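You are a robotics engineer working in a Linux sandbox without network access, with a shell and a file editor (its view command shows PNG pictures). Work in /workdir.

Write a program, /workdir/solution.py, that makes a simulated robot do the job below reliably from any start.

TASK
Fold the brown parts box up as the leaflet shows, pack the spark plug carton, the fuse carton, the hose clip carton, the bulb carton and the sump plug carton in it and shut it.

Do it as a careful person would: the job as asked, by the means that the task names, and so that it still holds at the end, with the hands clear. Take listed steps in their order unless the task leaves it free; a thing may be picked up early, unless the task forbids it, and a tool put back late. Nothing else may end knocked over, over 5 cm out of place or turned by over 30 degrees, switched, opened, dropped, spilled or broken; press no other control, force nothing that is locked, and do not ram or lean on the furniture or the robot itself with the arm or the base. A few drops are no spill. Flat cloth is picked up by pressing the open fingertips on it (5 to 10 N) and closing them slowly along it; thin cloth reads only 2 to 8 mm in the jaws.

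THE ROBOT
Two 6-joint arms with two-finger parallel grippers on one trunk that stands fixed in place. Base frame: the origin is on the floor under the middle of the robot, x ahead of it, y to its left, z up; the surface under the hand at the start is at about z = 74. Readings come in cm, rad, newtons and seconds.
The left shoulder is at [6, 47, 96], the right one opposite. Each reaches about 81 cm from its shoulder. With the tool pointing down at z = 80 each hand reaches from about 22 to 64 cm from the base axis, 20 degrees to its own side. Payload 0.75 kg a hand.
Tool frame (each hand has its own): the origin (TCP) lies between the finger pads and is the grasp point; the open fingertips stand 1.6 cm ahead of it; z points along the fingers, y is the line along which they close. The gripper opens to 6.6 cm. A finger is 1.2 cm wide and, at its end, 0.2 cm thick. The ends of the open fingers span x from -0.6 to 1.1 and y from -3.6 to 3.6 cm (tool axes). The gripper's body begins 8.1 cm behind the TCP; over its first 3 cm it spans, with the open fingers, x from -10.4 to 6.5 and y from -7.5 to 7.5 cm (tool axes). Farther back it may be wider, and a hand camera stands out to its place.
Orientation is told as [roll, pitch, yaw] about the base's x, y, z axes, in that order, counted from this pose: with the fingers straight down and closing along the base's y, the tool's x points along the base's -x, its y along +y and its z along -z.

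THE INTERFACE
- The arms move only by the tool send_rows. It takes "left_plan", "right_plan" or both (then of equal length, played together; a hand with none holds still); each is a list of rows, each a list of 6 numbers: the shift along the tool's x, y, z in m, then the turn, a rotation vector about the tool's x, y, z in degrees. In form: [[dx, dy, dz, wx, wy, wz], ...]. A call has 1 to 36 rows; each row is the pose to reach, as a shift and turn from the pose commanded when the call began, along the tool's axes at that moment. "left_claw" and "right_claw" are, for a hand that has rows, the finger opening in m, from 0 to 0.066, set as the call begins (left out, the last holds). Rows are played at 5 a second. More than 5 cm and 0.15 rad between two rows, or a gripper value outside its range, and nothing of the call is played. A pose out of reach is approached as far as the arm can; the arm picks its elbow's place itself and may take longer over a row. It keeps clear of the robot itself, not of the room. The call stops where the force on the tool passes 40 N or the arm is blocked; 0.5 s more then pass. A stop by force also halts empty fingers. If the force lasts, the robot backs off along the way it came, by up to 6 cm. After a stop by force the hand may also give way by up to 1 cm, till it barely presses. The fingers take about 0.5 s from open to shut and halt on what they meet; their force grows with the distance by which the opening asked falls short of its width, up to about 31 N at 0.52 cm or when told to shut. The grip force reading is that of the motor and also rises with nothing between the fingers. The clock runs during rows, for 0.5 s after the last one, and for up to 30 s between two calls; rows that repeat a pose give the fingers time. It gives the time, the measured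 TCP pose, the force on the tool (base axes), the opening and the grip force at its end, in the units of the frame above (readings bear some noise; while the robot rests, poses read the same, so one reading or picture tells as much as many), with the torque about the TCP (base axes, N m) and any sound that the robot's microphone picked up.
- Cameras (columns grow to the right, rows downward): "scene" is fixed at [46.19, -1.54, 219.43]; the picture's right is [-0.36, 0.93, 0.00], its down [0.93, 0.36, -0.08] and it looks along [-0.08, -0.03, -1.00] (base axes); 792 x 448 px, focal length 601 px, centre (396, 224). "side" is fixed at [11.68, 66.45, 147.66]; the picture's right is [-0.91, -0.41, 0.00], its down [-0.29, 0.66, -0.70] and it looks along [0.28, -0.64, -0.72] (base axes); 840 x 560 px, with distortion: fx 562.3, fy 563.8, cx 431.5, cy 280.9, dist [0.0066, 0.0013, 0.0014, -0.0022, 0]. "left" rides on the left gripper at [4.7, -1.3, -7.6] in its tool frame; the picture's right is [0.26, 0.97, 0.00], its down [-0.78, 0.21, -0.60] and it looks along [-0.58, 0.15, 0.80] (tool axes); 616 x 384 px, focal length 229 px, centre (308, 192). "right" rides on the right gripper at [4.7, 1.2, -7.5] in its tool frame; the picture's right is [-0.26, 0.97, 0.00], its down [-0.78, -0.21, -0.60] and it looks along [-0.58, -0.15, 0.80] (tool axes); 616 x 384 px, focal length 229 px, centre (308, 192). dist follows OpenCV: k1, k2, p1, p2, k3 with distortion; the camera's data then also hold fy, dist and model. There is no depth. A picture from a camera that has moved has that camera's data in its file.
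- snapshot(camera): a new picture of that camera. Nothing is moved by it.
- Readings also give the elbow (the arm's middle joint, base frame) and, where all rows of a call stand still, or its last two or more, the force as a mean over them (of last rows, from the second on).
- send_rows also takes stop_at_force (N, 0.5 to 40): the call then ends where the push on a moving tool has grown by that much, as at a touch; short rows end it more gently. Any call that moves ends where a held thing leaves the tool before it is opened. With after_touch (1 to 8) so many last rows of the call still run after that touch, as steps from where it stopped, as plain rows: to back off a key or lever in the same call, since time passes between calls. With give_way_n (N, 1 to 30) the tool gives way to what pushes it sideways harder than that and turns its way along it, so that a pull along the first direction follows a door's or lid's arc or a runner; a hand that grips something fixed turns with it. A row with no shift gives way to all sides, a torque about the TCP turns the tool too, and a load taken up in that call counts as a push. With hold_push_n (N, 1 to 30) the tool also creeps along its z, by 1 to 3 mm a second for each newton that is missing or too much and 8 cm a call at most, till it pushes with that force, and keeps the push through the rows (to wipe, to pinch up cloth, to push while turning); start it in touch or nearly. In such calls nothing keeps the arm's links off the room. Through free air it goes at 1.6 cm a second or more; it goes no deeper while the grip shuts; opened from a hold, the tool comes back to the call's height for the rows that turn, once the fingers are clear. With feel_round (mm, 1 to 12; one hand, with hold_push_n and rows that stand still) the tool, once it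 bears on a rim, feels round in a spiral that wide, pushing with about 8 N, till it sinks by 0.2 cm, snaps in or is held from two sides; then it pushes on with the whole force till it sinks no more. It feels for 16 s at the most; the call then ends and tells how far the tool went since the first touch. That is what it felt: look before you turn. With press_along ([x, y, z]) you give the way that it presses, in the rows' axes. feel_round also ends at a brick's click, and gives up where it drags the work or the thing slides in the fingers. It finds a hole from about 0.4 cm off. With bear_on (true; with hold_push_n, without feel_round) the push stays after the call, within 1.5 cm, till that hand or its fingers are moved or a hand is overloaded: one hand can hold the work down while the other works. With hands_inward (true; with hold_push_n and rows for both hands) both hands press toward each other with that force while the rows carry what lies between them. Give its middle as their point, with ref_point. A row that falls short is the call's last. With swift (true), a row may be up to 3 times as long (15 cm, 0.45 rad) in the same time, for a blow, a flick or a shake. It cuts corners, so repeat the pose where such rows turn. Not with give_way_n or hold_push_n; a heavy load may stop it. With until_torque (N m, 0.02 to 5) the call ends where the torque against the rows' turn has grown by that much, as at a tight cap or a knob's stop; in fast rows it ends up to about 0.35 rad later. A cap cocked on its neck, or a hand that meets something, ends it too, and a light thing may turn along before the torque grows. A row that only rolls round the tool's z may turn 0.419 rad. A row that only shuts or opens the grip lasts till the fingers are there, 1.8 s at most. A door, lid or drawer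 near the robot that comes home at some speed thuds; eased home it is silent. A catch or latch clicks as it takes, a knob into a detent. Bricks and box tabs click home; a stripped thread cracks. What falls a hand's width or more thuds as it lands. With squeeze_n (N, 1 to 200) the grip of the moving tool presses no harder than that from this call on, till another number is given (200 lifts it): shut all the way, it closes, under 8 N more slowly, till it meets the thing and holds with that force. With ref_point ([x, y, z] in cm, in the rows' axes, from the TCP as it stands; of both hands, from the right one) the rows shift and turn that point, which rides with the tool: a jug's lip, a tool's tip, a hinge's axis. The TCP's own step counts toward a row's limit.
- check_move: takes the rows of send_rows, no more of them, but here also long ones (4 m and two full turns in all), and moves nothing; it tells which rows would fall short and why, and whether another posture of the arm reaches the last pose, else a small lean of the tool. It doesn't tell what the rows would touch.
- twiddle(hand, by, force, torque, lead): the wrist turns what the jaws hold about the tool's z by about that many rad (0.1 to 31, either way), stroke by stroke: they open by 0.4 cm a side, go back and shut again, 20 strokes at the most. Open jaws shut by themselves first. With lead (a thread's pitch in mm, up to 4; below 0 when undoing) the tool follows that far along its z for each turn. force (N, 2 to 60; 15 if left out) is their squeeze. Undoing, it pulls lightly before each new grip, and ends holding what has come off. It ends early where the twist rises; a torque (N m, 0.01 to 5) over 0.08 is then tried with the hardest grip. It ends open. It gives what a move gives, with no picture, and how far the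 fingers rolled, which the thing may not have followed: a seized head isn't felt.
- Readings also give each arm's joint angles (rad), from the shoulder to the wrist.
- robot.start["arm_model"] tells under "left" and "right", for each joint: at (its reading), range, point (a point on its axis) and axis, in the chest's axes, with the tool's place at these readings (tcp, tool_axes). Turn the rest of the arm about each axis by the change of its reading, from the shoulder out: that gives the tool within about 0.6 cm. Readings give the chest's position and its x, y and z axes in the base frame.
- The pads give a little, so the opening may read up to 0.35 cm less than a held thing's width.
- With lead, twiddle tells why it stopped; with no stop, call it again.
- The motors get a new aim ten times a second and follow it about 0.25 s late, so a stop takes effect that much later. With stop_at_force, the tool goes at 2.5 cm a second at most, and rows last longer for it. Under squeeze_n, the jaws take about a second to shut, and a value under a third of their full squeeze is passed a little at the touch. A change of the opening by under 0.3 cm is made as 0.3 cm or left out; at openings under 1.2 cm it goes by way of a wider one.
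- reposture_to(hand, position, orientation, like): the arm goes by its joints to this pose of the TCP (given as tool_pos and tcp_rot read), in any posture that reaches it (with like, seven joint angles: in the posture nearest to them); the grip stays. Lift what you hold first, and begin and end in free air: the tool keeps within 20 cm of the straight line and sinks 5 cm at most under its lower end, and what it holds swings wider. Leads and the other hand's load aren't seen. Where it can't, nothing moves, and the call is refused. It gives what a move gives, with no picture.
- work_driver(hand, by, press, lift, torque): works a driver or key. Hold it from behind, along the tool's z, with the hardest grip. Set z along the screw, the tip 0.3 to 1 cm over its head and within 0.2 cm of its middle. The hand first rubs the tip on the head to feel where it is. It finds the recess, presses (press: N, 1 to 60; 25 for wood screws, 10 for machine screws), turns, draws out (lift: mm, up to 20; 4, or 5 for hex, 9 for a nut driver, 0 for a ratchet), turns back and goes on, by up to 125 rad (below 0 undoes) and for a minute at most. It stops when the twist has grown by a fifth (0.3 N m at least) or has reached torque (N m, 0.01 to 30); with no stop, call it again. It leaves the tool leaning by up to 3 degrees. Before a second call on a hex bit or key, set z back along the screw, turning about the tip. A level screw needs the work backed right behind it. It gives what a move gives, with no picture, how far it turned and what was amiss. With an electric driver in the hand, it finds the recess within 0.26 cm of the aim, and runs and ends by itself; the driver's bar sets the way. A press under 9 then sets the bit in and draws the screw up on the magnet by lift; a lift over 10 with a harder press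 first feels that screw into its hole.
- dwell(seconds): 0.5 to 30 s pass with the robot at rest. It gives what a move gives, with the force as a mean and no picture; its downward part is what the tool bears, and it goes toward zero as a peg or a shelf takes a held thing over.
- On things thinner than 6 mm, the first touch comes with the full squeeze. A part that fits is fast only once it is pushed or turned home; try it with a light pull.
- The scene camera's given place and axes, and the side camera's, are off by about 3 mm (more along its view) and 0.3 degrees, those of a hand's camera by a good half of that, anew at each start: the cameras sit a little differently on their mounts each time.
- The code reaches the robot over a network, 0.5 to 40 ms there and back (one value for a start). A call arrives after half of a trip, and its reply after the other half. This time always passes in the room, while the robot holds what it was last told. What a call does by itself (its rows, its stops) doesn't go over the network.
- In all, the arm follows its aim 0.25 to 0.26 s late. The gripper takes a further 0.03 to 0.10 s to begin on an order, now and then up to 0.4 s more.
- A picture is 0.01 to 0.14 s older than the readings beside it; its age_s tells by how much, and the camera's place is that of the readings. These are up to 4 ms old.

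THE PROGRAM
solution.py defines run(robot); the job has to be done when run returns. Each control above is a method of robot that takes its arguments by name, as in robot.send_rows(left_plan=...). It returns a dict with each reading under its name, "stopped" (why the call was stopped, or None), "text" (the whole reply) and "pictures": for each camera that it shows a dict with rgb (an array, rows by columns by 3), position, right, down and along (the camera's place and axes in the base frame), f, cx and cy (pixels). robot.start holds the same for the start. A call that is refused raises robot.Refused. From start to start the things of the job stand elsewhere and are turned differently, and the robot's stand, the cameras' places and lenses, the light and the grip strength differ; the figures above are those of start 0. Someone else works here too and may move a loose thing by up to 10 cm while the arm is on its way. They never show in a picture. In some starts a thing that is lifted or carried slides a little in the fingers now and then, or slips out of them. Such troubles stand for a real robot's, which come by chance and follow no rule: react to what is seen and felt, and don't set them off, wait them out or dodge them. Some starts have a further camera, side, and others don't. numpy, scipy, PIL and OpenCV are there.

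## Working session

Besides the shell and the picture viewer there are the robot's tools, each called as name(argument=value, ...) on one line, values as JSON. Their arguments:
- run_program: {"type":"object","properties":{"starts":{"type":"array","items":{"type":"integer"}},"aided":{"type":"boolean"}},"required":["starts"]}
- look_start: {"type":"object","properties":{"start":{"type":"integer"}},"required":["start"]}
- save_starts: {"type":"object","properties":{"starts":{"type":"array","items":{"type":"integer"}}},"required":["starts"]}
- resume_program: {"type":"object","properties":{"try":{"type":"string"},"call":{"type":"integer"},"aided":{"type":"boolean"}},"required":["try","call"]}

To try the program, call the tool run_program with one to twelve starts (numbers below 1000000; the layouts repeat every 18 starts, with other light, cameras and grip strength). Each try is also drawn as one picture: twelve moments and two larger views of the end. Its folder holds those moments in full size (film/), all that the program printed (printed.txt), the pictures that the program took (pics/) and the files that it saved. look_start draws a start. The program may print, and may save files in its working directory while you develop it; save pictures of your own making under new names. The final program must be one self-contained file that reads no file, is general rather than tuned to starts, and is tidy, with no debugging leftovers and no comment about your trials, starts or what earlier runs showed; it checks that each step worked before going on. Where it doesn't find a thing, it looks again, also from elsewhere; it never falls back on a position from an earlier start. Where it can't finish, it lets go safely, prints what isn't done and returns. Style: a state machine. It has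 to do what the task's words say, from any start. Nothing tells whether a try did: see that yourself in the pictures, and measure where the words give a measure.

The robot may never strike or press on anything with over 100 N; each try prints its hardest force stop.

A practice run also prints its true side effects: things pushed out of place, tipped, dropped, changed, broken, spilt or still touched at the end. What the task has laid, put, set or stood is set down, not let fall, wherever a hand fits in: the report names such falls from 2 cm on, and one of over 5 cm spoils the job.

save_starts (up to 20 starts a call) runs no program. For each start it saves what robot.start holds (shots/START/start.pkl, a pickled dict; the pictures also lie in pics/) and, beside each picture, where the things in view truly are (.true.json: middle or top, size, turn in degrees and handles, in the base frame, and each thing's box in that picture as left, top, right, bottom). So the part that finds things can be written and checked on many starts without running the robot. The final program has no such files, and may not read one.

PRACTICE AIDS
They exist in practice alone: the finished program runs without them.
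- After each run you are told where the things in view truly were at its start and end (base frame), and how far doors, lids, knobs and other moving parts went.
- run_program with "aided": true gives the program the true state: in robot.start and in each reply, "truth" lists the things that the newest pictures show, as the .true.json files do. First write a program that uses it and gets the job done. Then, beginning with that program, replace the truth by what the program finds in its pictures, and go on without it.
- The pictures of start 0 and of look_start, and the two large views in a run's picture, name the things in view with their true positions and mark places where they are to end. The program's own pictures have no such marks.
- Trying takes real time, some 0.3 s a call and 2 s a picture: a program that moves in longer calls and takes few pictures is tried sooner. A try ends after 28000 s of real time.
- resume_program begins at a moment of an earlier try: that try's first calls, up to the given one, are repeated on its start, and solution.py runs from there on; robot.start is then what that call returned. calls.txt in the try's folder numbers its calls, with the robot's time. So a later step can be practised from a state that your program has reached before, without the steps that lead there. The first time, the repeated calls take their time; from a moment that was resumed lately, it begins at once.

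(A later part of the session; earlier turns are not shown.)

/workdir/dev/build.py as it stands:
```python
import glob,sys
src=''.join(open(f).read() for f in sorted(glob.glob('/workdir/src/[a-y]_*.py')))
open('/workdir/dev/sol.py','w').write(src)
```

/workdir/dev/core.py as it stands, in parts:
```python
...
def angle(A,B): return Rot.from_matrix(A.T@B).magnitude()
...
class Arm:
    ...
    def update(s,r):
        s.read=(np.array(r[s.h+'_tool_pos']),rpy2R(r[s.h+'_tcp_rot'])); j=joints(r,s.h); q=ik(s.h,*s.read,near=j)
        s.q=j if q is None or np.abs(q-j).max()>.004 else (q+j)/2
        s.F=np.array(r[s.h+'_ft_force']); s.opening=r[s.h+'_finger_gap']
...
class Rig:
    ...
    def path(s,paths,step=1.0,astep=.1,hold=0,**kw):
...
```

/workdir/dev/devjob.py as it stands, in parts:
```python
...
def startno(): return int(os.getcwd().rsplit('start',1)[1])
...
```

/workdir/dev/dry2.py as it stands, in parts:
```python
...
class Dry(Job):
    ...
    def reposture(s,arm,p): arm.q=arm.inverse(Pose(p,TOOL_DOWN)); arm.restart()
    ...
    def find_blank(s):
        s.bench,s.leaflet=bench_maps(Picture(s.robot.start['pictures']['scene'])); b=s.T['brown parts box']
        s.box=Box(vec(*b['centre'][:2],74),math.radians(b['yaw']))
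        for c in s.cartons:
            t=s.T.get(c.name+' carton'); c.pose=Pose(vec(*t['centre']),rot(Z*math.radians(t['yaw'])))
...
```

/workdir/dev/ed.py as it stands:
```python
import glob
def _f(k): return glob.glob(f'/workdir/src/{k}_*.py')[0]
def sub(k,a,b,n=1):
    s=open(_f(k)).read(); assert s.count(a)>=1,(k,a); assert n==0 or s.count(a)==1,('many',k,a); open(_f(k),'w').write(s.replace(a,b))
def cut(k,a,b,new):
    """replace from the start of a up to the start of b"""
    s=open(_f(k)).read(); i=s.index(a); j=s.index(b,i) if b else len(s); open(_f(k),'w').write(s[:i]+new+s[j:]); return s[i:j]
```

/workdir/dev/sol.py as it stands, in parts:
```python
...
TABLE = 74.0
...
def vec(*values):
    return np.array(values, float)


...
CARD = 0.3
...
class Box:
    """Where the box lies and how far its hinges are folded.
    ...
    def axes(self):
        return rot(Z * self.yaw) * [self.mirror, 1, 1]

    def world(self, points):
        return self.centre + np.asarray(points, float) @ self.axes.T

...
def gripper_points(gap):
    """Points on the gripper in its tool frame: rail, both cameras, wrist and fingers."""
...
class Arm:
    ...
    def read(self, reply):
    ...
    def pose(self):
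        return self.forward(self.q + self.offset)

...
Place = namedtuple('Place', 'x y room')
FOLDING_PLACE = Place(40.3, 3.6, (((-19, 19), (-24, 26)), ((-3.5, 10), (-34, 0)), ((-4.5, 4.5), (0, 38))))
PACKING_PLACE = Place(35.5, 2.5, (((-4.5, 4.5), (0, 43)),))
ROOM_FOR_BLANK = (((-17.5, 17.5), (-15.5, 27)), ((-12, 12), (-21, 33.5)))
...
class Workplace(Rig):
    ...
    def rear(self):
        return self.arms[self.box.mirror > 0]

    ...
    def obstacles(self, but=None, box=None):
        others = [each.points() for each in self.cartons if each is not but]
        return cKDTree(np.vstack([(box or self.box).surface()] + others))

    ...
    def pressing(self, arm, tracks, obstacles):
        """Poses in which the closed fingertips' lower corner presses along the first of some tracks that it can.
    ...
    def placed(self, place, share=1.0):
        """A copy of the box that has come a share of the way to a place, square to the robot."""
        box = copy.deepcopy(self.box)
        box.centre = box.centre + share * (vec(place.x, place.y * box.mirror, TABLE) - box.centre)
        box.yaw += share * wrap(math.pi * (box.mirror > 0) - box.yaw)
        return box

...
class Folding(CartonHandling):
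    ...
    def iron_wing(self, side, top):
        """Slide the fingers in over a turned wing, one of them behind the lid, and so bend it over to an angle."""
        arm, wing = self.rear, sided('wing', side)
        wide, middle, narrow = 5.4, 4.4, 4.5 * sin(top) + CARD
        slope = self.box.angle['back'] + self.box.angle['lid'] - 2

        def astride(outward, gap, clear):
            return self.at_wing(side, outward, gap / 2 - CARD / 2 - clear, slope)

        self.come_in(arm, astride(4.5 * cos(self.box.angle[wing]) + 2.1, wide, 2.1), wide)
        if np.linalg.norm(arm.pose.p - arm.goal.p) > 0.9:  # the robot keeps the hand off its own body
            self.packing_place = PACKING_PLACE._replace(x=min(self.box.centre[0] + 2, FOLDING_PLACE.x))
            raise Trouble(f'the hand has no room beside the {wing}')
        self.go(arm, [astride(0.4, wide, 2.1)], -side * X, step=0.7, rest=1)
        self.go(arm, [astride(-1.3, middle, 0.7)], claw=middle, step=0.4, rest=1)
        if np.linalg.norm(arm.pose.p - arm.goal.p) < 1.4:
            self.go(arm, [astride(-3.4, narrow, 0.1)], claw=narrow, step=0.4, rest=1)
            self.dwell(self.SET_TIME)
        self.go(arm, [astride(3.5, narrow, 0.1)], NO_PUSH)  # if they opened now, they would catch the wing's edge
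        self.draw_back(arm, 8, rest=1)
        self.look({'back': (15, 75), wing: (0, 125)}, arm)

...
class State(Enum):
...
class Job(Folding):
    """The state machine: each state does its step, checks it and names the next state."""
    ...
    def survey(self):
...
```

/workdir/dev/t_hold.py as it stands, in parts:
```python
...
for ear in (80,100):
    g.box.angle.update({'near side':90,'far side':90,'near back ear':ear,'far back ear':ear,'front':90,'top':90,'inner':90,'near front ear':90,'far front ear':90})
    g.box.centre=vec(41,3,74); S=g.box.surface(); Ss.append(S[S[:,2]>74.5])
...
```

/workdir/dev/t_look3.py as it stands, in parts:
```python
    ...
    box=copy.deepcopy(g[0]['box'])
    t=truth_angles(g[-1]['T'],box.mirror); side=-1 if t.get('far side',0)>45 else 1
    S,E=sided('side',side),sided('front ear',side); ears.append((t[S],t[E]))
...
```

```bash
cd /workdir/dev; python - <<'E'
from ed import *
sub('f','''        if np.linalg.norm(arm.pose.p - arm.goal.p) > 0.9:  # the robot keeps the hand off its own body
''','''        if side > 0 and np.linalg.norm(arm.pose.p - arm.goal.p) > 0.9:  # the robot keeps the hand off its deck
''')
sub('d','PACKING_PLACE = Place(35.5,','PACKING_PLACE = Place(36.0,')
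E
python build.py
cat > stub.py <<'E'
import sys; sys.path.insert(0,'/workdir/dev')
from devjob import *
def stop(): raise SystemError('enough')
@practice
def run(g):
    n=startno()
    if n in (112,220): g.packing_place=sol.PACKING_PLACE=sol.PACKING_PLACE._replace(x=33.5 if n==112 else 32.5)
    g.survey()
    g.pack=stop
    g.run(State.BACK_WALL)
E
cp stub.py ../solution.py
cat > t_shift.py <<'E'
import sys
sys.argv=['dry2.py','0']+sys.argv[1:]
import sol
w=sol.Job.wings
def wings(s):
    r=w(s); s.box.centre=s.box.centre+sol.vec(3.5,0,0); return r
sol.Job.wings=wings
exec(open('dry2.py').read())
E
tail -20 dry2.py; (nohup python t_shift.py 4 17 2 13 > /tmp/s1.txt 2>&1 &) ; (nohup python dry2.py 0 0 1 2 3 4 5 6 7 8 9 10 11 12 13 14 15 16 17 > /tmp/s2.txt 2>&1 &)
```

```text
            old=dict(w)
            if np.linalg.norm(s.arms[0].pose.p-s.arms[1].pose.p)<35: w['apart']=min(w['apart'],cdist(*P.values()).min())
            for p in plans:
                A=p.arm; x=P[A]; b=x[gripper_points(A.gap)[:,2]<-7]; w['low']=min(w['low'],b[:,2].min()-74)
                w['plat']=min(w['plat'],np.hypot((x[:,0]-18).clip(0),(x[:,2]-83.3).clip(0)).min()); w['leaf']=max(w['leaf'],(x[:,0]-.8*(x[:,2]-74))[abs(x[:,1])<46].max(initial=0))
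                w['cart']=min(w['cart'],others.query(x,distance_upper_bound=9)[0].min())
            for key in w:
                if w[key]!=old[key]: s.where[key]=' '.join(f'{f.name}:{f.lineno}' for f in traceback.extract_stack()[:-1] if 'sol.py' in f.filename and f.name not in('run','go','swing'))[-75:]+f' row {k}/{n}'
def traced(name):
    def f(s,*a,**k):
        s.clear(); s.stack=[name]; t=s.t
        try: return getattr(Job,name)(s,*a,**k)
        finally:
            w=s.w; bad=[f'\n        {k} {s.where[k]}' for k,b in dict(apart=w['apart']<1.3,low=w['low']<1.5,plat=w['plat']<1.3,leaf=w['leaf']>59.5 and name!='pack',cart=w['cart']<1).items() if b]
            if s.verbose or bad: print('  ',name,f't {s.t-t:.0f}',' '.join(f'{k} {v:.1f}' if k!='q1' else f'q1 {v:.2f}' for k,v in w.items()),*bad)
    return f
for x in list(State)[:-1]: setattr(Dry,x.name.lower(),traced(x.name.lower()))
if __name__=='__main__':
    for n in map(int,sys.argv[2:]):
        t0=time.time(); g=Dry(n,int(sys.argv[1])); print('start',n); g.run(); print('  t %.0f calls %d pics %d cpu %.0f'%(g.t,g.calls,g.npic,time.time()-t0),g.moves)
```

run_program(starts=[112,220,233,218], aided=true)

```text
start 112: the program ran to its end; ended at 403 s after 225 calls; force stops 3, the hardest at 45 N; side effects: none; picture: runs/099_start112/film.png
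truly, at the start (base frame, cm): brown parts box middle [35.8, 2.8, 74.1], turned 173.0 degrees; spark plug carton middle [38.2, 27.9, 75.1], turned 137.0 degrees; brown parts box inside top [35.8, 2.7, 74.3], turned 173.0 degrees; fuse carton middle [26.9, 43.8, 75.0], turned -16.0 degrees; hose clip carton middle [61.6, 23.2, 75.2], turned -3.0 degrees; bulb carton middle [24.4, -45.3, 75.1], turned -106.0 degrees; sump plug carton middle [42.6, -40.3, 75.1], turned -117.0 degrees; brown parts box front wall middle [37.1, 12.8, 74.1], turned to -0.0 degrees (shut 90.0, open 0.0); brown parts box wall top middle [37.5, 15.8, 74.1], turned to -0.0 degrees (shut 90.0, open 0.0); brown parts box inner wall middle [37.9, 18.7, 74.1], turned to -0.0 degrees (shut 90.0, open 0.0); brown parts box right front ear middle [24.4, 14.4, 74.1], turned to -0.0 degrees (shut 90.0, open 0.0); brown parts box right side middle [23.1, 4.5, 74.1], turned to 0.0 degrees (shut 90.0, open 0.0); brown parts box left front ear middle [49.8, 11.1, 74.1], turned to -0.0 degrees (shut 90.0, open 0.0); brown parts box lid middle [33.3, -16.6, 74.1], turned to 0.0 degrees (shut 90.0, open 0.0); brown parts box back wall middle [34.5, -7.2, 74.1], turned to -0.0 degrees (shut 90.0, open 0.0); brown parts box right lid wing middle [21.6, -15.4, 74.1], turned to 0.0 degrees (shut 90.0, open 0.0)
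truly, at the end (base frame, cm): brown parts box middle [33.2, 1.9, 74.1], turned -178.0 degrees; spark plug carton middle [38.2, 27.9, 75.1], turned 137.0 degrees; brown parts box inside top [33.2, 1.7, 74.3], turned -178.0 degrees; fuse carton middle [26.9, 43.8, 75.0], turned -16.0 degrees; hose clip carton middle [61.6, 23.2, 75.2], turned -3.0 degrees; bulb carton middle [24.4, -45.3, 75.1], turned -106.0 degrees; sump plug carton middle [42.6, -40.3, 75.1], turned -117.0 degrees; amber lens middle [37.8, 76.2, 75.9], turned -90.0 degrees; clear lens middle [37.8, 85.9, 75.9], turned -90.0 degrees; chrome bezel middle [48.8, 84.6, 76.0], turned -90.0 degrees; red lens middle [37.8, 95.6, 75.9], turned -90.0 degrees; bezel rest middle [48.8, 84.6, 74.8], turned -90.0 degrees
truly, parts that move: brown parts box front wall turns from 90 (shut) to 0 (open) degrees: -0 at the start, -0 to 0.1 on the way, 0.1 at the end; brown parts box wall top turns from 90 (shut) to 0 (open) degrees: -0 at the start, -0.1 to -0 on the way, -0 at the end; brown parts box inner wall turns from 90 (shut) to 0 (open) degrees: -0 at the start, -0 to 0.2 on the way, 0 at the end; brown parts box right front ear turns from 90 (shut) to 0 (open) degrees: -0 at the start, -0 to -0 on the way, 0 at the end; brown parts box right side turns from 90 (shut) to 0 (open) degrees: 0 at the start, 0 to 0.6 on the way, 0.6 at the end; brown parts box left front ear turns from 90 (shut) to 0 (open) degrees: -0 at the start, -0 to 0.1 on the way, 0.1 at the end; brown parts box lid turns from 90 (shut) to 0 (open) degrees: 0 at the start, 0 to 18.7 on the way, 6.2 at the end; brown parts box back wall turns from 90 (shut) to 0 (open) degrees: -0 at the start, -0.1 to 85.8 on the way, 36 at the end

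start 220: the program ran to its end; ended at 380 s after 220 calls; force stops 0; side effects: none; picture: runs/099_start220/film.png
truly, at the start (base frame, cm): brown parts box middle [35.8, 2.8, 74.1], turned 173.0 degrees; spark plug carton middle [38.2, 27.9, 75.1], turned 137.0 degrees; brown parts box inside top [35.8, 2.7, 74.3], turned 173.0 degrees; fuse carton middle [26.9, 43.8, 75.0], turned -16.0 degrees; hose clip carton middle [61.6, 23.2, 75.2], turned -3.0 degrees; bulb carton middle [24.4, -45.3, 75.1], turned -106.0 degrees; sump plug carton middle [42.6, -40.3, 75.1], turned -117.0 degrees; brown parts box back wall middle [34.5, -7.2, 74.1], turned to -0.0 degrees (shut 90.0, open 0.0); brown parts box lid middle [33.3, -16.6, 74.1], turned to 0.0 degrees (shut 90.0, open 0.0); brown parts box right lid wing middle [21.6, -15.4, 74.1], turned to 0.0 degrees (shut 90.0, open 0.0); brown parts box right back ear middle [21.8, -5.4, 74.1], turned to 0.0 degrees (shut 90.0, open 0.0); brown parts box inner wall middle [37.9, 18.7, 74.1], turned to -0.0 degrees (shut 90.0, open 0.0); brown parts box left lid wing middle [44.8, -18.5, 74.1], turned to 0.0 degrees (shut 90.0, open 0.0); brown parts box lid flap middle [32.1, -25.7, 74.1], turned to 0.0 degrees (shut 90.0, open 0.0); brown parts box wall top middle [37.5, 15.8, 74.1], turned to -0.0 degrees (shut 90.0, open 0.0); brown parts box left back ear middle [47.2, -8.7, 74.1], turned to 0.0 degrees (shut 90.0, open 0.0)
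truly, at the end (base frame, cm): brown parts box middle [35.1, 1.3, 74.1], turned 179.0 degrees; spark plug carton middle [38.2, 27.9, 75.1], turned 137.0 degrees; brown parts box inside top [35.1, 1.1, 74.3], turned 179.0 degrees; fuse carton middle [26.9, 43.8, 75.0], turned -16.0 degrees; hose clip carton middle [61.6, 23.2, 75.2], turned -3.0 degrees; bulb carton middle [24.4, -45.3, 75.1], turned -106.0 degrees; sump plug carton middle [42.6, -40.3, 75.1], turned -117.0 degrees; brown parts box lid flap middle [34.6, -20.5, 87.9], turned to 71.3 degrees (shut 90.0, open 0.0); brown parts box back wall middle [34.9, -8.3, 75.7], turned to 34.7 degrees (shut 90.0, open 0.0); brown parts box front wall middle [35.3, 11.4, 74.2], turned to 0.0 degrees (shut 90.0, open 0.0); brown parts box wall top middle [35.3, 14.3, 74.2], turned to -0.1 degrees (shut 90.0, open 0.0); brown parts box left side middle [47.9, 1.0, 74.2], turned to 0.1 degrees (shut 90.0, open 0.0); brown parts box right side middle [22.3, 1.6, 74.2], turned to 0.1 degrees (shut 90.0, open 0.0); brown parts box lid middle [34.7, -15.9, 81.5], turned to 4.2 degrees (shut 90.0, open 0.0); brown parts box left lid wing middle [44.3, -15.1, 83.3], turned to 92.9 degrees (shut 90.0, open 0.0); brown parts box right lid wing middle [25.1, -14.7, 83.3], turned to 90.7 degrees (shut 90.0, open 0.0)
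truly, parts that move: brown parts box back wall turns from 90 (shut) to 0 (open) degrees: -0 at the start, -0.1 to 88.8 on the way, 34.7 at the end; brown parts box lid turns from 90 (shut) to 0 (open) degrees: 0 at the start, 0 to 16.1 on the way, 4.2 at the end; brown parts box right lid wing turns from 90 (shut) to 0 (open) degrees: 0 at the start, 0 to 152.5 on the way, 90.7 at the end; brown parts box right back ear turns from 90 (shut) to 0 (open) degrees: 0 at the start, 0 to 0.2 on the way, 0.2 at the end; brown parts box inner wall turns from 90 (shut) to 0 (open) degrees: -0 at the start, -0 to 0.2 on the way, 0.1 at the end; brown parts box left lid wing turns from 90 (shut) to 0 (open) degrees: 0 at the start, 0 to 155.9 on the way, 92.9 at the end; brown parts box lid flap turns from 90 (shut) to 0 (open) degrees: 0 at the start, -20.9 to 120.7 on the way, 71.3 at the end; brown parts box wall top turns from 90 (shut) to 0 (open) degrees: -0 at the start, -0.2 to -0 on the way, -0.1 at the end

start 233: the program ran to its end; ended at 429 s after 259 calls; force stops 0; side effects: none; picture: runs/099_start233/film.png
truly, at the start (base frame, cm): brown parts box middle [40.2, -10.6, 74.1], turned -15.0 degrees; spark plug carton middle [26.4, 24.5, 75.1], turned -52.0 degrees; brown parts box inside top [40.2, -10.5, 74.3], turned -15.0 degrees; fuse carton middle [37.0, 37.9, 75.0], turned -91.0 degrees; hose clip carton middle [50.4, 33.4, 75.2], turned 43.0 degrees; bulb carton middle [24.9, -32.1, 75.1], turned 50.0 degrees; sump plug carton middle [47.7, -42.2, 75.1], turned 120.0 degrees; brown parts box left side middle [27.8, -7.2, 74.1], turned to 0.0 degrees (shut 90.0, open 0.0); brown parts box left front ear middle [25.2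, -16.8, 74.1], turned to -0.0 degrees (shut 90.0, open 0.0); brown parts box front wall middle [37.5, -20.3, 74.1], turned to -0.0 degrees (shut 90.0, open 0.0); brown parts box wall top middle [36.7, -23.2, 74.1], turned to -0.0 degrees (shut 90.0, open 0.0); brown parts box left lid wing middle [34.2, 11.7, 74.1], turned to 0.0 degrees (shut 90.0, open 0.0); brown parts box inner wall middle [35.9, -26.0, 74.1], turned to -0.0 degrees (shut 90.0, open 0.0); brown parts box left back ear middle [30.5, 2.4, 74.1], turned to 0.0 degrees (shut 90.0, open 0.0); brown parts box back wall middle [42.9, -0.9, 74.1], turned to -0.0 degrees (shut 90.0, open 0.0); brown parts box right side middle [52.5, -14.0, 74.1], turned to 0.0 degrees (shut 90.0, open 0.0)
truly, at the end (base frame, cm): brown parts box middle [35.8, -2.6, 74.1], turned 2.0 degrees; spark plug carton middle [43.8, 41.6, 75.1], turned -90.0 degrees; brown parts box inside top [35.8, -2.4, 74.3], turned 2.0 degrees; fuse carton middle [33.9, 43.7, 75.0], turned 0.0 degrees; hose clip carton middle [51.8, 33.7, 75.2], turned 0.0 degrees; bulb carton middle [24.9, -32.1, 75.1], turned 50.0 degrees; sump plug carton middle [47.7, -42.2, 75.1], turned 120.0 degrees; brown parts box lid flap middle [35.0, 19.3, 87.9], turned to 70.9 degrees (shut 90.0, open 0.0); brown parts box back wall middle [35.5, 7.0, 75.7], turned to 36.4 degrees (shut 90.0, open 0.0); brown parts box front wall middle [36.2, -12.7, 74.2], turned to 0.0 degrees (shut 90.0, open 0.0); brown parts box wall top middle [36.3, -15.7, 74.2], turned to -0.1 degrees (shut 90.0, open 0.0); brown parts box right side middle [48.6, -2.1, 74.2], turned to 0.1 degrees (shut 90.0, open 0.0); brown parts box lid middle [35.2, 14.5, 81.5], turned to 1.5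 degrees (shut 90.0, open 0.0); brown parts box left side middle [23.0, -3.1, 74.2], turned to 0.1 degrees (shut 90.0, open 0.0); brown parts box right lid wing middle [45.0, 13.9, 83.3], turned to 88.6 degrees (shut 90.0, open 0.0); brown parts box left lid wing middle [25.6, 13.2, 83.3], turned to 91.1 degrees (shut 90.0, open 0.0)
truly, parts that move: brown parts box left side turns from 90 (shut) to 0 (open) degrees: 0 at the start, 0 to 0.1 on the way, 0.1 at the end; brown parts box left front ear turns from 90 (shut) to 0 (open) degrees: -0 at the start, -0 to -0 on the way, 0 at the end; brown parts box front wall turns from 90 (shut) to 0 (open) degrees: -0 at the start, -0 to 0.1 on the way, 0 at the end; brown parts box wall top turns from 90 (shut) to 0 (open) degrees: -0 at the start, -0.2 to -0 on the way, -0.1 at the end; brown parts box left lid wing turns from 90 (shut) to 0 (open) degrees: 0 at the start, 0 to 155.9 on the way, 91.1 at the end; brown parts box inner wall turns from 90 (shut) to 0 (open) degrees: -0 at the start, -0 to 0.2 on the way, 0 at the end; brown parts box left back ear turns from 90 (shut) to 0 (open) degrees: 0 at the start, 0 to 0.2 on the way, 0.2 at the end; brown parts box back wall turns from 90 (shut) to 0 (open) degrees: -0 at the start, -0.1 to 90.2 on the way, 36.4 at the end

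start 218: the program ran to its end; ended at 346 s after 197 calls; force stops 0; side effects: none; picture: runs/099_start218/film.png
truly, at the start (base frame, cm): brown parts box middle [41.0, 2.0, 74.1], turned 172.0 degrees; spark plug carton middle [27.0, 41.8, 75.1], turned 19.0 degrees; brown parts box inside top [40.9, 1.8, 74.3], turned 172.0 degrees; fuse carton middle [42.8, 44.6, 75.0], turned 35.0 degrees; hose clip carton middle [54.2, 31.7, 75.2], turned 151.0 degrees; bulb carton middle [44.2, -41.0, 75.1], turned -85.0 degrees; sump plug carton middle [33.6, -35.9, 75.1], turned 161.0 degrees; brown parts box right back ear middle [26.9, -6.1, 74.1], turned to 0.0 degrees (shut 90.0, open 0.0); brown parts box right side middle [28.3, 3.8, 74.1], turned to 0.0 degrees (shut 90.0, open 0.0); brown parts box right lid wing middle [26.5, -16.1, 74.1], turned to 0.0 degrees (shut 90.0, open 0.0); brown parts box back wall middle [39.5, -8.0, 74.1], turned to -0.0 degrees (shut 90.0, open 0.0); brown parts box lid middle [38.2, -17.5, 74.1], turned to -0.0 degrees (shut 90.0, open 0.0); brown parts box right front ear middle [29.7, 13.7, 74.1], turned to -0.0 degrees (shut 90.0, open 0.0); brown parts box front wall middle [42.4, 11.9, 74.1], turned to -0.0 degrees (shut 90.0, open 0.0); brown parts box lid flap middle [36.8, -26.5, 74.1], turned to 0.0 degrees (shut 90.0, open 0.0); brown parts box inner wall middle [43.3, 17.8, 74.1], turned to -0.0 degrees (shut 90.0, open 0.0)
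truly, at the end (base frame, cm): brown parts box middle [36.3, 1.5, 74.1], turned 173.0 degrees; spark plug carton middle [27.0, 41.8, 75.1], turned 19.0 degrees; brown parts box inside top [36.2, 1.3, 74.3], turned 173.0 degrees; fuse carton middle [42.8, 44.6, 75.0], turned 35.0 degrees; hose clip carton middle [54.2, 31.7, 75.2], turned 151.0 degrees; bulb carton middle [44.2, -41.0, 75.1], turned -85.0 degrees; sump plug carton middle [27.8, -36.2, 75.1], turned -90.0 degrees; brown parts box lid flap middle [33.5, -19.3, 88.7], turned to 70.2 degrees (shut 90.0, open 0.0); brown parts box back wall middle [35.0, -8.0, 75.7], turned to 36.5 degrees (shut 90.0, open 0.0); brown parts box front wall middle [37.6, 11.5, 74.2], turned to 0.1 degrees (shut 90.0, open 0.0); brown parts box lid middle [34.1, -15.1, 82.0], turned to 6.3 degrees (shut 90.0, open 0.0); brown parts box wall top middle [37.9, 14.5, 74.2], turned to -0.1 degrees (shut 90.0, open 0.0); brown parts box left side middle [49.0, -0.2, 74.2], turned to 0.2 degrees (shut 90.0, open 0.0); brown parts box right side middle [23.5, 3.2, 74.2], turned to 0.2 degrees (shut 90.0, open 0.0); brown parts box left lid wing middle [43.9, -15.2, 83.7], turned to 89.9 degrees (shut 90.0, open 0.0); brown parts box right lid wing middle [24.7, -12.7, 83.7], turned to 92.2 degrees (shut 90.0, open 0.0)
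truly, parts that move: brown parts box right back ear turns from 90 (shut) to 0 (open) degrees: 0 at the start, 0 to 0.6 on the way, 0.6 at the end; brown parts box right side turns from 90 (shut) to 0 (open) degrees: 0 at the start, 0 to 0.2 on the way, 0.2 at the end; brown parts box right lid wing turns from 90 (shut) to 0 (open) degrees: 0 at the start, 0 to 154.7 on the way, 92.2 at the end; brown parts box back wall turns from 90 (shut) to 0 (open) degrees: -0 at the start, -0.1 to 86.5 on the way, 36.5 at the end; brown parts box lid turns from 90 (shut) to 0 (open) degrees: -0 at the start, -0 to 17.9 on the way, 6.3 at the end; brown parts box right front ear turns from 90 (shut) to 0 (open) degrees: -0 at the start, -0 to -0 on the way, 0 at the end; brown parts box front wall turns from 90 (shut) to 0 (open) degrees: -0 at the start, -0 to 0.1 on the way, 0.1 at the end; brown parts box lid flap turns from 90 (shut) to 0 (open) degrees: 0 at the start, -23.5 to 119 on the way, 70.2 at the end
```

```bash
cd /workdir; cp dev/sol.py solution.py; for s in 112 220 233 218; do echo == $s; grep -A60 "^wings" runs/099_start$s/out.txt | grep -v "err \[.*tilt" | cut -c1-170; done; cat /tmp/s1.txt | cut -c1-200; cut -c1-200 /tmp/s2.txt
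```

```text
== 112
wings @98 t=170
  hold_down['left', 0.5, 28] @98 t=170
      look@103 box [33.8   1.93] 180.3 err [0.4  0.73] 0.3 
  turn_wing[-1, 112] @106 t=178
      look@118 box [33.82  1.65] 179.6 err [0.42 0.75] 0.6 back=42(40.6) far wing=64(63.9)
  iron_wing[-1, 158] @118 t=199
   !! call 124 stopped: stopped in row 4 (right hand): the held thing left the tool; the commanded pose is now the measured one | clock: 211.7 left_tool_pos: [33.24, 1.67
      look@132 box [33.86  1.61] 179.7 err [0.36 0.71] 0.7 back=41(40.9) far wing=91(91.1)
  turn_wing[1, 112] @133 t=230
      look@146 box [33.88  1.57] 179.7 err [0.38 0.67] 0.7 back=40(39.1) near wing=62(62.6)
  iron_wing[1, 158] @146 t=252
Could not fold the lid's wings in and crease its flap: the hand has no room beside the near wing
come_clear @149 t=259
take_stock['WINGS'] @159 t=278
      look@160 box [33.93  1.56] 179.8 err [0.33 0.66] 0.8 
      look@164 box [33.91  1.54] 179.9 err [0.31 0.64] 0.9 back=39(38.6) flap=5(2.2) near wing=77(62.5) far wing=91(91.1)
wings @164 t=283
  drag_box @164 t=283
      look@169 box [33.49  2.23] 181.7 err [0.39 0.73] 0.7 near wing=77(62.5)
   !! call 171 stopped: stopped in row 5 (left hand): the force on the tool passed its limit at 40 N (the readings are from after the stop) (hand on the other arm); the c
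Could not fold the lid's wings in and crease its flap: stopped in row 5 (left hand): the force on the tool passed its limit at 40 N (the readings are from after the stop)
come_clear @171 t=298
take_stock['WINGS'] @181 t=320
      look@182 box [33.67  2.26] 181.6 err [0.37 0.66] 0.6 near wing=78(62.5)
      look@186 box [33.67  2.27] 181.7 err [0.37 0.67] 0.7 back=36(36.0) flap=6(2.2) near wing=77(62.5) far wing=91(91.1)
wings @186 t=324
  drag_box @186 t=324
      look@191 box [33.68  2.25] 181.6 err [0.38 0.65] 0.6 near wing=78(62.5)
   !! call 193 stopped: stopped in row 4 (right hand): the force on the tool passed its limit at 42 N (the readings are from after the stop) (hand on the other arm); the 
Could not fold the lid's wings in and crease its flap: stopped in row 4 (right hand): the force on the tool passed its limit at 42 N (the readings are from after the stop
come_clear @193 t=339
take_stock['WINGS'] @203 t=361
      look@204 box [33.66  2.24] 181.6 err [0.36 0.64] 0.6 near wing=78(62.5)
      look@208 box [33.65  2.23] 181.7 err [0.35 0.63] 0.7 back=36(36.0) flap=7(2.2) near wing=78(62.5) far wing=91(91.1)
wings @208 t=366
  drag_box @208 t=366
      look@213 box [33.5   2.52] 182.2 err [0.4  0.72] 0.2 near wing=78(62.4)
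   !! call 215 stopped: stopped in row 5 (left hand): the force on the tool passed its limit at 45 N (the readings are from after the stop) (hand on the other arm); the c
Could not fold the lid's wings in and crease its flap: stopped in row 5 (left hand): the force on the tool passed its limit at 45 N (the readings are from after the stop)
come_clear @215 t=381
Not done: fold the lid's wings in and crease its flap; pack the cartons; shut the lid
end @225 t=403 real 701 cpu 30
== 220
wings @98 t=171
  hold_down['left', 0.5, 28] @98 t=171
      look@103 box [33.29  2.15] 179.1 err [0.39 0.65] 0.1 
  turn_wing[-1, 112] @107 t=180
      look@119 box [33.31  2.07] 179.1 err [0.41 0.67] 0.1 back=41(40.2) far wing=63(63.2)
  iron_wing[-1, 158] @119 t=201
   !! call 125 stopped: stopped in row 4 (right hand): the held thing left the tool; the commanded pose is now the measured one | clock: 213.3 left_tool_pos: [32.6, 1.58,
      look@133 box [33.24  2.04] 178.5 err [0.34 0.74] 0.5 back=40(40.8) far wing=92(93.0)
  turn_wing[1, 112] @134 t=231
      look@146 box [33.24  1.96] 178.3 err [0.34 0.66] 0.3 back=38(38.0) near wing=62(62.5)
  iron_wing[1, 158] @146 t=252
Could not fold the lid's wings in and crease its flap: the hand has no room beside the near wing
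come_clear @150 t=260
take_stock['WINGS'] @161 t=280
      look@162 box [33.23  2.  ] 178.4 err [0.43 0.7 ] 0.4 
      look@166 box [33.2   1.95] 178.4 err [0.4  0.65] 0.4 back=38(38.0) flap=6(1.8) near wing=81(62.5) far wing=92(93.0)
wings @166 t=285
  drag_box @166 t=285
      look@171 box [32.98  2.22] 178.3 err [0.38 0.62] 0.3 near wing=80(62.5)
      look@179 box [35.14  2.22] 178.8 err [0.34 0.62] 0.8 near wing=80(62.4)
  hold_down['left', 0.5, 28] @179 t=306
      look@184 box [35.09  2.25] 178.6 err [0.29 0.65] 0.6 near wing=80(62.4)
  iron_wing[1, 158] @190 t=318
   !! call 198 stopped: stopped in row 6 (right hand): the held thing left the tool; the commanded pose is now the measured one | clock: 340.6 left_tool_pos: [34.93, 2.05
      look@204 box [35.46  2.02] 179.2 err [0.46 0.72] 0.2 back=36(36.7) near wing=89(90.8)
  crease_flap[122] @205 t=348
      look@218 box [35.43  2.  ] 179.1 err [0.43 0.7 ] 0.1 back=36(34.7) flap=72(71.3)
ABORT enough
end @220 t=380 real 705 cpu 26
== 233
wings @182 t=281
  hold_down['right', 0.5, 28] @182 t=281
      look@187 box [36.05 -2.56] 360.8 err [0.15 0.34] -0.2 
  turn_wing[-1, 112] @190 t=289
      look@202 box [36.03 -2.52] 361.0 err [0.23 0.28] 0.0 back=41(40.2) far wing=63(63.6)
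  iron_wing[-1, 158] @202 t=310
   !! call 208 stopped: stopped in row 4 (left hand): the held thing left the tool; the commanded pose is now the measured one | clock: 323.1 left_tool_pos: [44.61, 17.52
      look@216 box [35.93 -2.39] 362.2 err [0.23 0.21] 0.2 back=41(41.7) far wing=88(88.8)
  turn_wing[1, 112] @217 t=342
      look@229 box [35.95 -2.35] 362.2 err [0.25 0.25] 0.2 back=38(37.8) near wing=63(63.2)
  iron_wing[1, 158] @229 t=364
   !! call 235 stopped: stopped in row 4 (left hand): the held thing left the tool; the commanded pose is now the measured one | clock: 377.1 left_tool_pos: [28.45, 17.69
      look@243 box [35.94 -2.38] 362.3 err [0.14 0.22] 0.3 back=36(37.3) near wing=91(91.1)
  crease_flap[122] @244 t=396
      look@257 box [35.93 -2.34] 362.4 err [0.23 0.36] 0.4 back=37(36.2) flap=71(70.9)
ABORT enough
end @259 t=429 real 741 cpu 27
== 218
wings @121 t=202
  hold_down['left', 0.5, 28] @121 t=202
      look@126 box [36.71  2.35] 177.6 err [0.01 0.25] -0.4 
  turn_wing[-1, 112] @130 t=210
      look@142 box [36.62  2.27] 177.1 err [0.02 0.27] 0.1 back=40(39.3) far wing=64(63.7)
  iron_wing[-1, 158] @142 t=232
   !! call 148 stopped: stopped in row 4 (right hand): the held thing left the tool; the commanded pose is now the measured one | clock: 244.0 left_tool_pos: [36.33, 1.99
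      look@156 box [36.45  2.19] 175.7 err [0.05 0.29] -0.3 back=41(40.6) far wing=90(90.1)
  turn_wing[1, 112] @157 t=262
      look@169 box [36.45  2.13] 175.7 err [0.05 0.33] -0.3 back=39(38.3) near wing=62(62.7)
  iron_wing[1, 158] @169 t=284
      look@181 box [36.18  1.92] 172.6 err [0.08 0.32] -0.4 back=36(37.5) near wing=91(92.2)
  crease_flap[122] @182 t=313
      look@195 box [36.16  1.87] 172.5 err [-0.04  0.27] -0.5 back=36(36.4) flap=67(70.2)
ABORT enough
end @197 t=346 real 661 cpu 24
start 4
   sides t 212 apart 3.6 low 3.4 plat 1.9 leaf 61.7 q1 0.98 cart 3.5 
        leaf sides:1967 bring_box_to:1358 clear_room:1352 set_aside:1289 transfer:1223 row 3/5
   pack t 208 apart 24.4 low 7.7 plat 1.0 leaf 58.1 q1 1.00 cart 4.9 
        plat pack:2040 pack_carton:1388 set_aside:1290 slide:1322 bear_down:1333 row 0/3
Could not pack the cartons: the bulb carton does not go into the box
Not done: pack the cartons; shut the lid
  t 948 calls 537 pics 119 cpu 49 ['spark plug:l:0.2', 'hose clip:l:0.7', 'spark plug:l:1.7', 'fuse:l:2.0', 'hose clip:l:0.8', 'SLIDE bulb', 'SLIDE bulb', 'SLIDE bulb', 'SLIDE bulb', 'SLIDE bulb', 'SL
start 17
Could not pack the cartons: the spark plug carton does not go into the box
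Not done: pack the cartons; shut the lid
  t 958 calls 549 pics 106 cpu 36 ['spark plug:l:0.2', 'fuse:l:0.2', 'hose clip:l:0.2', 'spark plug:l:0.4', 'spark plug:l:0.4', 'spark plug:l:0.4', 'spark plug:l:0.4', 'spark plug:l:0.4', 'spark plug:
start 2
The box is folded, packed and shut.
  t 949 calls 482 pics 114 cpu 24 ['sump plug:r:0.3', 'spark plug:l:1.6', 'fuse:l:2.1', 'hose clip:l:0.8', 'bulb:r:2.6', 'sump plug:r:1.5']
start 13
Could not fold the sides up: cartons are still in the way
Not done: fold the sides up; turn the front ears in; roll the front wall over the ears; turn the back ears in; raise the back wall; fold the lid's wings in and crease its flap; pack the cartons; shut 
  t 300 calls 224 pics 30 cpu 61 ['fuse:l:0.1', 'SLIDE hose clip', 'SLIDE hose clip', 'SLIDE hose clip', 'SLIDE hose clip', 'SLIDE hose clip', 'SLIDE hose clip', 'SLIDE hose clip', 'SLIDE hose clip', 
start 0
The box is folded, packed and shut.
  t 1013 calls 539 pics 120 cpu 27 ['spark plug:l:0.0', 'fuse:l:0.2', 'hose clip:l:0.1', 'bulb:r:0.4', 'spark plug:l:1.4', 'fuse:l:2.1', 'hose clip:l:0.3', 'bulb:r:2.1', 'sump plug:r:1.4']
start 1
   sides t 271 apart 3.6 low 3.4 plat 1.9 leaf 60.2 q1 0.96 cart 1.5 
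        leaf sides:1967 bring_box_to:1358 clear_room:1352 set_aside:1289 transfer:1223 row 3/5
The box is folded, packed and shut.
  t 1022 calls 539 pics 120 cpu 28 ['fuse:l:0.7', 'hose clip:l:0.3', 'bulb:r:0.2', 'sump plug:r:0.4', 'spark plug:l:1.8', 'fuse:l:2.1', 'hose clip:l:0.4', 'bulb:r:1.9', 'sump plug:r:1.5']
start 2
The box is folded, packed and shut.
  t 950 calls 482 pics 114 cpu 25 ['sump plug:r:0.3', 'spark plug:l:1.5', 'fuse:l:2.1', 'hose clip:l:0.3', 'bulb:r:2.1', 'sump plug:r:1.5']
start 3
The box is folded, packed and shut.
  t 990 calls 518 pics 118 cpu 28 ['spark plug:l:0.3', 'fuse:l:0.2', 'hose clip:l:0.2', 'spark plug:l:1.5', 'fuse:l:2.0', 'hose clip:l:0.3', 'bulb:r:2.1', 'sump plug:r:1.4']
start 4
   sides t 212 apart 3.6 low 3.4 plat 1.9 leaf 61.7 q1 0.98 cart 3.5 
        leaf sides:1967 bring_box_to:1358 clear_room:1352 set_aside:1289 transfer:1223 row 3/5
   pack t 207 apart 24.4 low 9.2 plat 1.0 leaf 60.4 q1 0.99 cart 4.9 
        plat pack:2040 pack_carton:1388 set_aside:1290 slide:1322 bear_down:1333 row 0/3
Could not pack the cartons: the bulb carton does not go into the box
Not done: pack the cartons; shut the lid
  t 948 calls 537 pics 119 cpu 61 ['spark plug:l:0.2', 'hose clip:l:0.7', 'spark plug:l:1.6', 'fuse:l:2.0', 'hose clip:l:0.3', 'SLIDE bulb', 'SLIDE bulb', 'SLIDE bulb', 'SLIDE bulb', 'SLIDE bulb', 'SL
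start 5
The box is folded, packed and shut.
  t 992 calls 520 pics 118 cpu 24 ['spark plug:l:0.1', 'fuse:l:0.2', 'sump plug:r:0.3', 'spark plug:l:1.4', 'fuse:l:2.1', 'hose clip:l:0.8', 'bulb:r:2.1', 'sump plug:r:1.5']
start 6
The box is folded, packed and shut.
  t 994 calls 518 pics 118 cpu 23 ['spark plug:l:0.6', 'fuse:l:0.2', 'hose clip:l:0.2', 'spark plug:l:1.4', 'fuse:l:2.0', 'hose clip:l:0.3', 'bulb:r:1.9', 'sump plug:r:1.6']
start 7
The box is folded, packed and shut.
  t 991 calls 520 pics 118 cpu 21 ['fuse:l:0.4', 'bulb:r:0.1', 'sump plug:r:0.2', 'spark plug:l:4.8', 'fuse:l:2.8', 'hose clip:l:0.5', 'bulb:r:2.0', 'sump plug:r:1.4']
start 8
The box is folded, packed and shut.
  t 969 calls 501 pics 116 cpu 24 ['hose clip:l:0.2', 'sump plug:r:0.2', 'spark plug:l:1.5', 'fuse:l:2.0', 'hose clip:l:0.3', 'bulb:r:2.0', 'sump plug:r:1.4']
start 9
The box is folded, packed and shut.
  t 970 calls 501 pics 116 cpu 21 ['hose clip:l:0.1', 'bulb:r:0.3', 'spark plug:l:1.4', 'fuse:l:2.2', 'hose clip:l:0.3', 'bulb:r:1.9', 'sump plug:r:2.8']
start 10
The box is folded, packed and shut.
  t 943 calls 480 pics 114 cpu 19 ['spark plug:l:0.4', 'spark plug:l:1.6', 'fuse:l:4.0', 'hose clip:l:0.3', 'bulb:r:2.4', 'sump plug:r:1.4']
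start 11
   sides t 267 apart 3.6 low 3.4 plat 1.9 leaf 60.8 q1 0.96 cart 3.1 
        leaf sides:1967 bring_box_to:1358 clear_room:1352 set_aside:1289 transfer:1223 row 3/5
The box is folded, packed and shut.
  t 1048 calls 560 pics 122 cpu 24 ['spark plug:l:0.2', 'fuse:l:0.6', 'hose clip:l:0.4', 'sump plug:r:0.1', 'bulb:r:0.4', 'spark plug:l:1.4', 'fuse:l:2.0', 'hose clip:l:0.4', 'bulb:r:2.1', 'sump plug:
start 12
   sides t 243 apart 3.6 low 3.4 plat 1.9 leaf 61.5 q1 1.04 cart 3.0 
        leaf sides:1967 bring_box_to:1358 clear_room:1352 set_aside:1289 transfer:1223 row 3/5
The box is folded, packed and shut.
  t 1026 calls 541 pics 120 cpu 26 ['fuse:l:0.4', 'hose clip:l:0.7', 'bulb:r:0.4', 'sump plug:r:0.1', 'spark plug:l:1.5', 'fuse:l:2.2', 'hose clip:l:0.3', 'bulb:r:2.1', 'sump plug:r:1.3']
start 13
Could not fold the sides up: cartons are still in the way
Not done: fold the sides up; turn the front ears in; roll the front wall over the ears; turn the back ears in; raise the back wall; fold the lid's wings in and crease its flap; pack the cartons; shut 
  t 300 calls 224 pics 30 cpu 35 ['fuse:l:0.1', 'SLIDE hose clip', 'SLIDE hose clip', 'SLIDE hose clip', 'SLIDE hose clip', 'SLIDE hose clip', 'SLIDE hose clip', 'SLIDE hose clip', 'SLIDE hose clip', 
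start 14
   sides t 235 apart 3.6 low 3.4 plat 1.0 leaf 59.1 q1 0.99 cart 2.1 
        plat sides:1967 bring_box_to:1361 drag_box:1130 row 3/6
The box is folded, packed and shut.
  t 1017 calls 539 pics 120 cpu 25 ['spark plug:l:0.3', 'fuse:l:0.2', 'hose clip:l:0.3', 'bulb:r:0.2', 'spark plug:l:1.6', 'fuse:l:2.1', 'hose clip:l:0.4', 'bulb:r:1.9', 'sump plug:r:1.4']
start 15
The box is folded, packed and shut.
  t 1006 calls 520 pics 118 cpu 23 ['spark plug:l:0.2', 'fuse:l:0.4', 'bulb:r:0.4', 'spark plug:l:1.4', 'fuse:l:2.0', 'hose clip:l:0.3', 'bulb:r:1.9', 'sump plug:r:1.4']
start 16
The box is folded, packed and shut.
  t 1027 calls 541 pics 120 cpu 24 ['spark plug:l:0.2', 'fuse:l:1.2', 'sump plug:r:0.1', 'bulb:r:0.3', 'spark plug:l:1.4', 'fuse:l:2.0', 'hose clip:l:0.4', 'bulb:r:2.1', 'sump plug:r:1.3']
start 17
   pack t 165 apart 21.0 low 5.2 plat 1.4 leaf 54.3 q1 1.09 cart 0.9 
        cart pack:2040 pack_carton:1389 transfer:1223 row 3/5
The box is folded, packed and shut.
  t 1003 calls 520 pics 118 cpu 22 ['spark plug:l:0.2', 'fuse:l:0.2', 'hose clip:l:0.2', 'spark plug:l:4.8', 'fuse:l:2.6', 'hose clip:l:0.1', 'bulb:r:2.4', 'sump plug:r:1.5']
```

```bash
cd /workdir/dev; cat ../runs/096_start104/printed.txt | cut -c1-300; ls ../runs/096_start104/pics | grep png | head -48 | tr '\n' ' '; cat > t_drag.py <<'E'
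from dry2 import *
import itertools
FULL={'front':90,'top':90,'inner':90,'near side':90,'far side':90,'near front ear':90,'far front ear':90,'near back ear':92,'far back ear':92}
def gp(P): return P.p+gripper_points(0)@P.R.T
g=Dry(4)
for a in g.arms: g.reposture(a,vec(20,66*a.side,104))
g.find_blank()
for back,wing,flap in ((39,62,3),(30,0,3),(36,92,70)):
    g.box=Box(vec(34.5,2,TABLE),math.pi); g.box.angle.update(FULL); g.box.angle.update({'back':back,'lid':3,'flap':flap,'near wing':wing,'far wing':92})
    boxes=[g.placed(PACKING_PLACE,s) for s in np.linspace(0,1,13)]; obs=[g.obstacles(box=b) for b in boxes[::6]]
    res={}
    for arm,pts in ((g.rear,[(0,5),(0,3),(-5,3),(5,3),(0,10),(0,12)]),(g.front,[(0,-3),(5,-3),(-5,-3),(0,-4.5),(5,0),(-5,0)])):
        for p in pts:
            try: res[arm.name,p]=g.pressing(arm,[[b.world((*p,CARD)) for b in boxes]],obs)
            except Trouble: print('  no',arm.name,p)
    for (a,p),A in res.items():
        if a==g.rear.name:
            print(back,p,'z',g.box.axes.T@A[0].R[:,2],[(q,round(cdist(gp(A[0]),gp(B[0])).min(),1)) for (b,q),B in res.items() if b!=a])
E
python t_drag.py
```

```text
Could not fold the sides up: stopped in row 1 (right hand): the force on the tool passed its limit at 40 N (the readings are from after the stop); the commanded pose is now the measured one
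The box is folded, packed and shut.
000_left.png 000_right.png 000_scene.png 000_side.png 004_scene.png 005_scene.png 008_left.png 010_left.png 013_left.png 015_left.png 018_left.png 020_left.png 026_right.png 028_right.png 031_right.png 033_right.png 036_right.png 038_right.png 042_scene.png 043_scene.png 047_left.png 066_left.png 070_left.png 090_left.png 093_left.png 112_left.png 116_left.png 117_right.png 118_scene.png 125_left.png 126_right.png 127_scene.png 130_left.png 131_right.png 132_scene.png 139_left.png 140_right.png 141_scene.png 144_left.png 145_right.png 146_scene.png 169_left.png 170_right.png 171_scene.png 190_scene.png 191_scene.png 193_left.png 194_scene.png   no right (0, 10)
  no right (0, 12)
39 (0, 5) z [-0.3 -0.2 -0.9] [((0, -3), np.float64(0.1)), ((5, -3), np.float64(0.6)), ((-5, -3), np.float64(0.4)), ((0, -4.5), np.float64(0.3)), ((5, 0), np.float64(0.3)), ((-5, 0), np.float64(0.6))]
39 (0, 3) z [-0.2 -0.3 -0.9] [((0, -3), np.float64(0.2)), ((5, -3), np.float64(0.6)), ((-5, -3), np.float64(0.2)), ((0, -4.5), np.float64(0.2)), ((5, 0), np.float64(0.3)), ((-5, 0), np.float64(0.3))]
39 (-5, 3) z [-0.3 -0.2 -0.9] [((0, -3), np.float64(0.4)), ((5, -3), np.float64(1.6)), ((-5, -3), np.float64(0.3)), ((0, -4.5), np.float64(0.3)), ((5, 0), np.float64(0.7)), ((-5, 0), np.float64(0.1))]
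39 (5, 3) z [-0.4 -0.  -0.9] [((0, -3), np.float64(0.3)), ((5, -3), np.float64(0.1)), ((-5, -3), np.float64(0.1)), ((0, -4.5), np.float64(0.2)), ((5, 0), np.float64(0.2)), ((-5, 0), np.float64(1.1))]
  no right (0, 10)
  no right (0, 12)
30 (0, 5) z [-0.2 -0.3 -0.9] [((0, -3), np.float64(0.2)), ((5, -3), np.float64(0.8)), ((-5, -3), np.float64(0.3)), ((0, -4.5), np.float64(0.4)), ((5, 0), np.float64(1.1)), ((-5, 0), np.float64(0.9))]
30 (0, 3) z [-0.2 -0.3 -0.9] [((0, -3), np.float64(0.2)), ((5, -3), np.float64(0.6)), ((-5, -3), np.float64(0.2)), ((0, -4.5), np.float64(0.2)), ((5, 0), np.float64(0.3)), ((-5, 0), np.float64(0.3))]
30 (-5, 3) z [-0.3 -0.2 -0.9] [((0, -3), np.float64(0.4)), ((5, -3), np.float64(1.6)), ((-5, -3), np.float64(0.3)), ((0, -4.5), np.float64(0.3)), ((5, 0), np.float64(0.7)), ((-5, 0), np.float64(0.1))]
30 (5, 3) z [-0.4 -0.  -0.9] [((0, -3), np.float64(0.3)), ((5, -3), np.float64(0.1)), ((-5, -3), np.float64(0.1)), ((0, -4.5), np.float64(0.2)), ((5, 0), np.float64(0.2)), ((-5, 0), np.float64(1.1))]
  no right (0, 10)
  no right (0, 12)
36 (0, 5) z [-0.3 -0.2 -0.9] [((0, -3), np.float64(0.1)), ((5, -3), np.float64(0.6)), ((-5, -3), np.float64(0.4)), ((0, -4.5), np.float64(0.3)), ((5, 0), np.float64(0.3)), ((-5, 0), np.float64(0.6))]
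36 (0, 3) z [-0.2 -0.3 -0.9] [((0, -3), np.float64(0.2)), ((5, -3), np.float64(0.6)), ((-5, -3), np.float64(0.2)), ((0, -4.5), np.float64(0.2)), ((5, 0), np.float64(0.3)), ((-5, 0), np.float64(0.3))]
36 (-5, 3) z [-0.3 -0.2 -0.9] [((0, -3), np.float64(0.4)), ((5, -3), np.float64(1.6)), ((-5, -3), np.float64(0.3)), ((0, -4.5), np.float64(0.3)), ((5, 0), np.float64(0.7)), ((-5, 0), np.float64(0.1))]
36 (5, 3) z [-0.4 -0.  -0.9] [((0, -3), np.float64(0.3)), ((5, -3), np.float64(0.1)), ((-5, -3), np.float64(0.1)), ((0, -4.5), np.float64(0.2)), ((5, 0), np.float64(0.2)), ((-5, 0), np.float64(1.1))]
```

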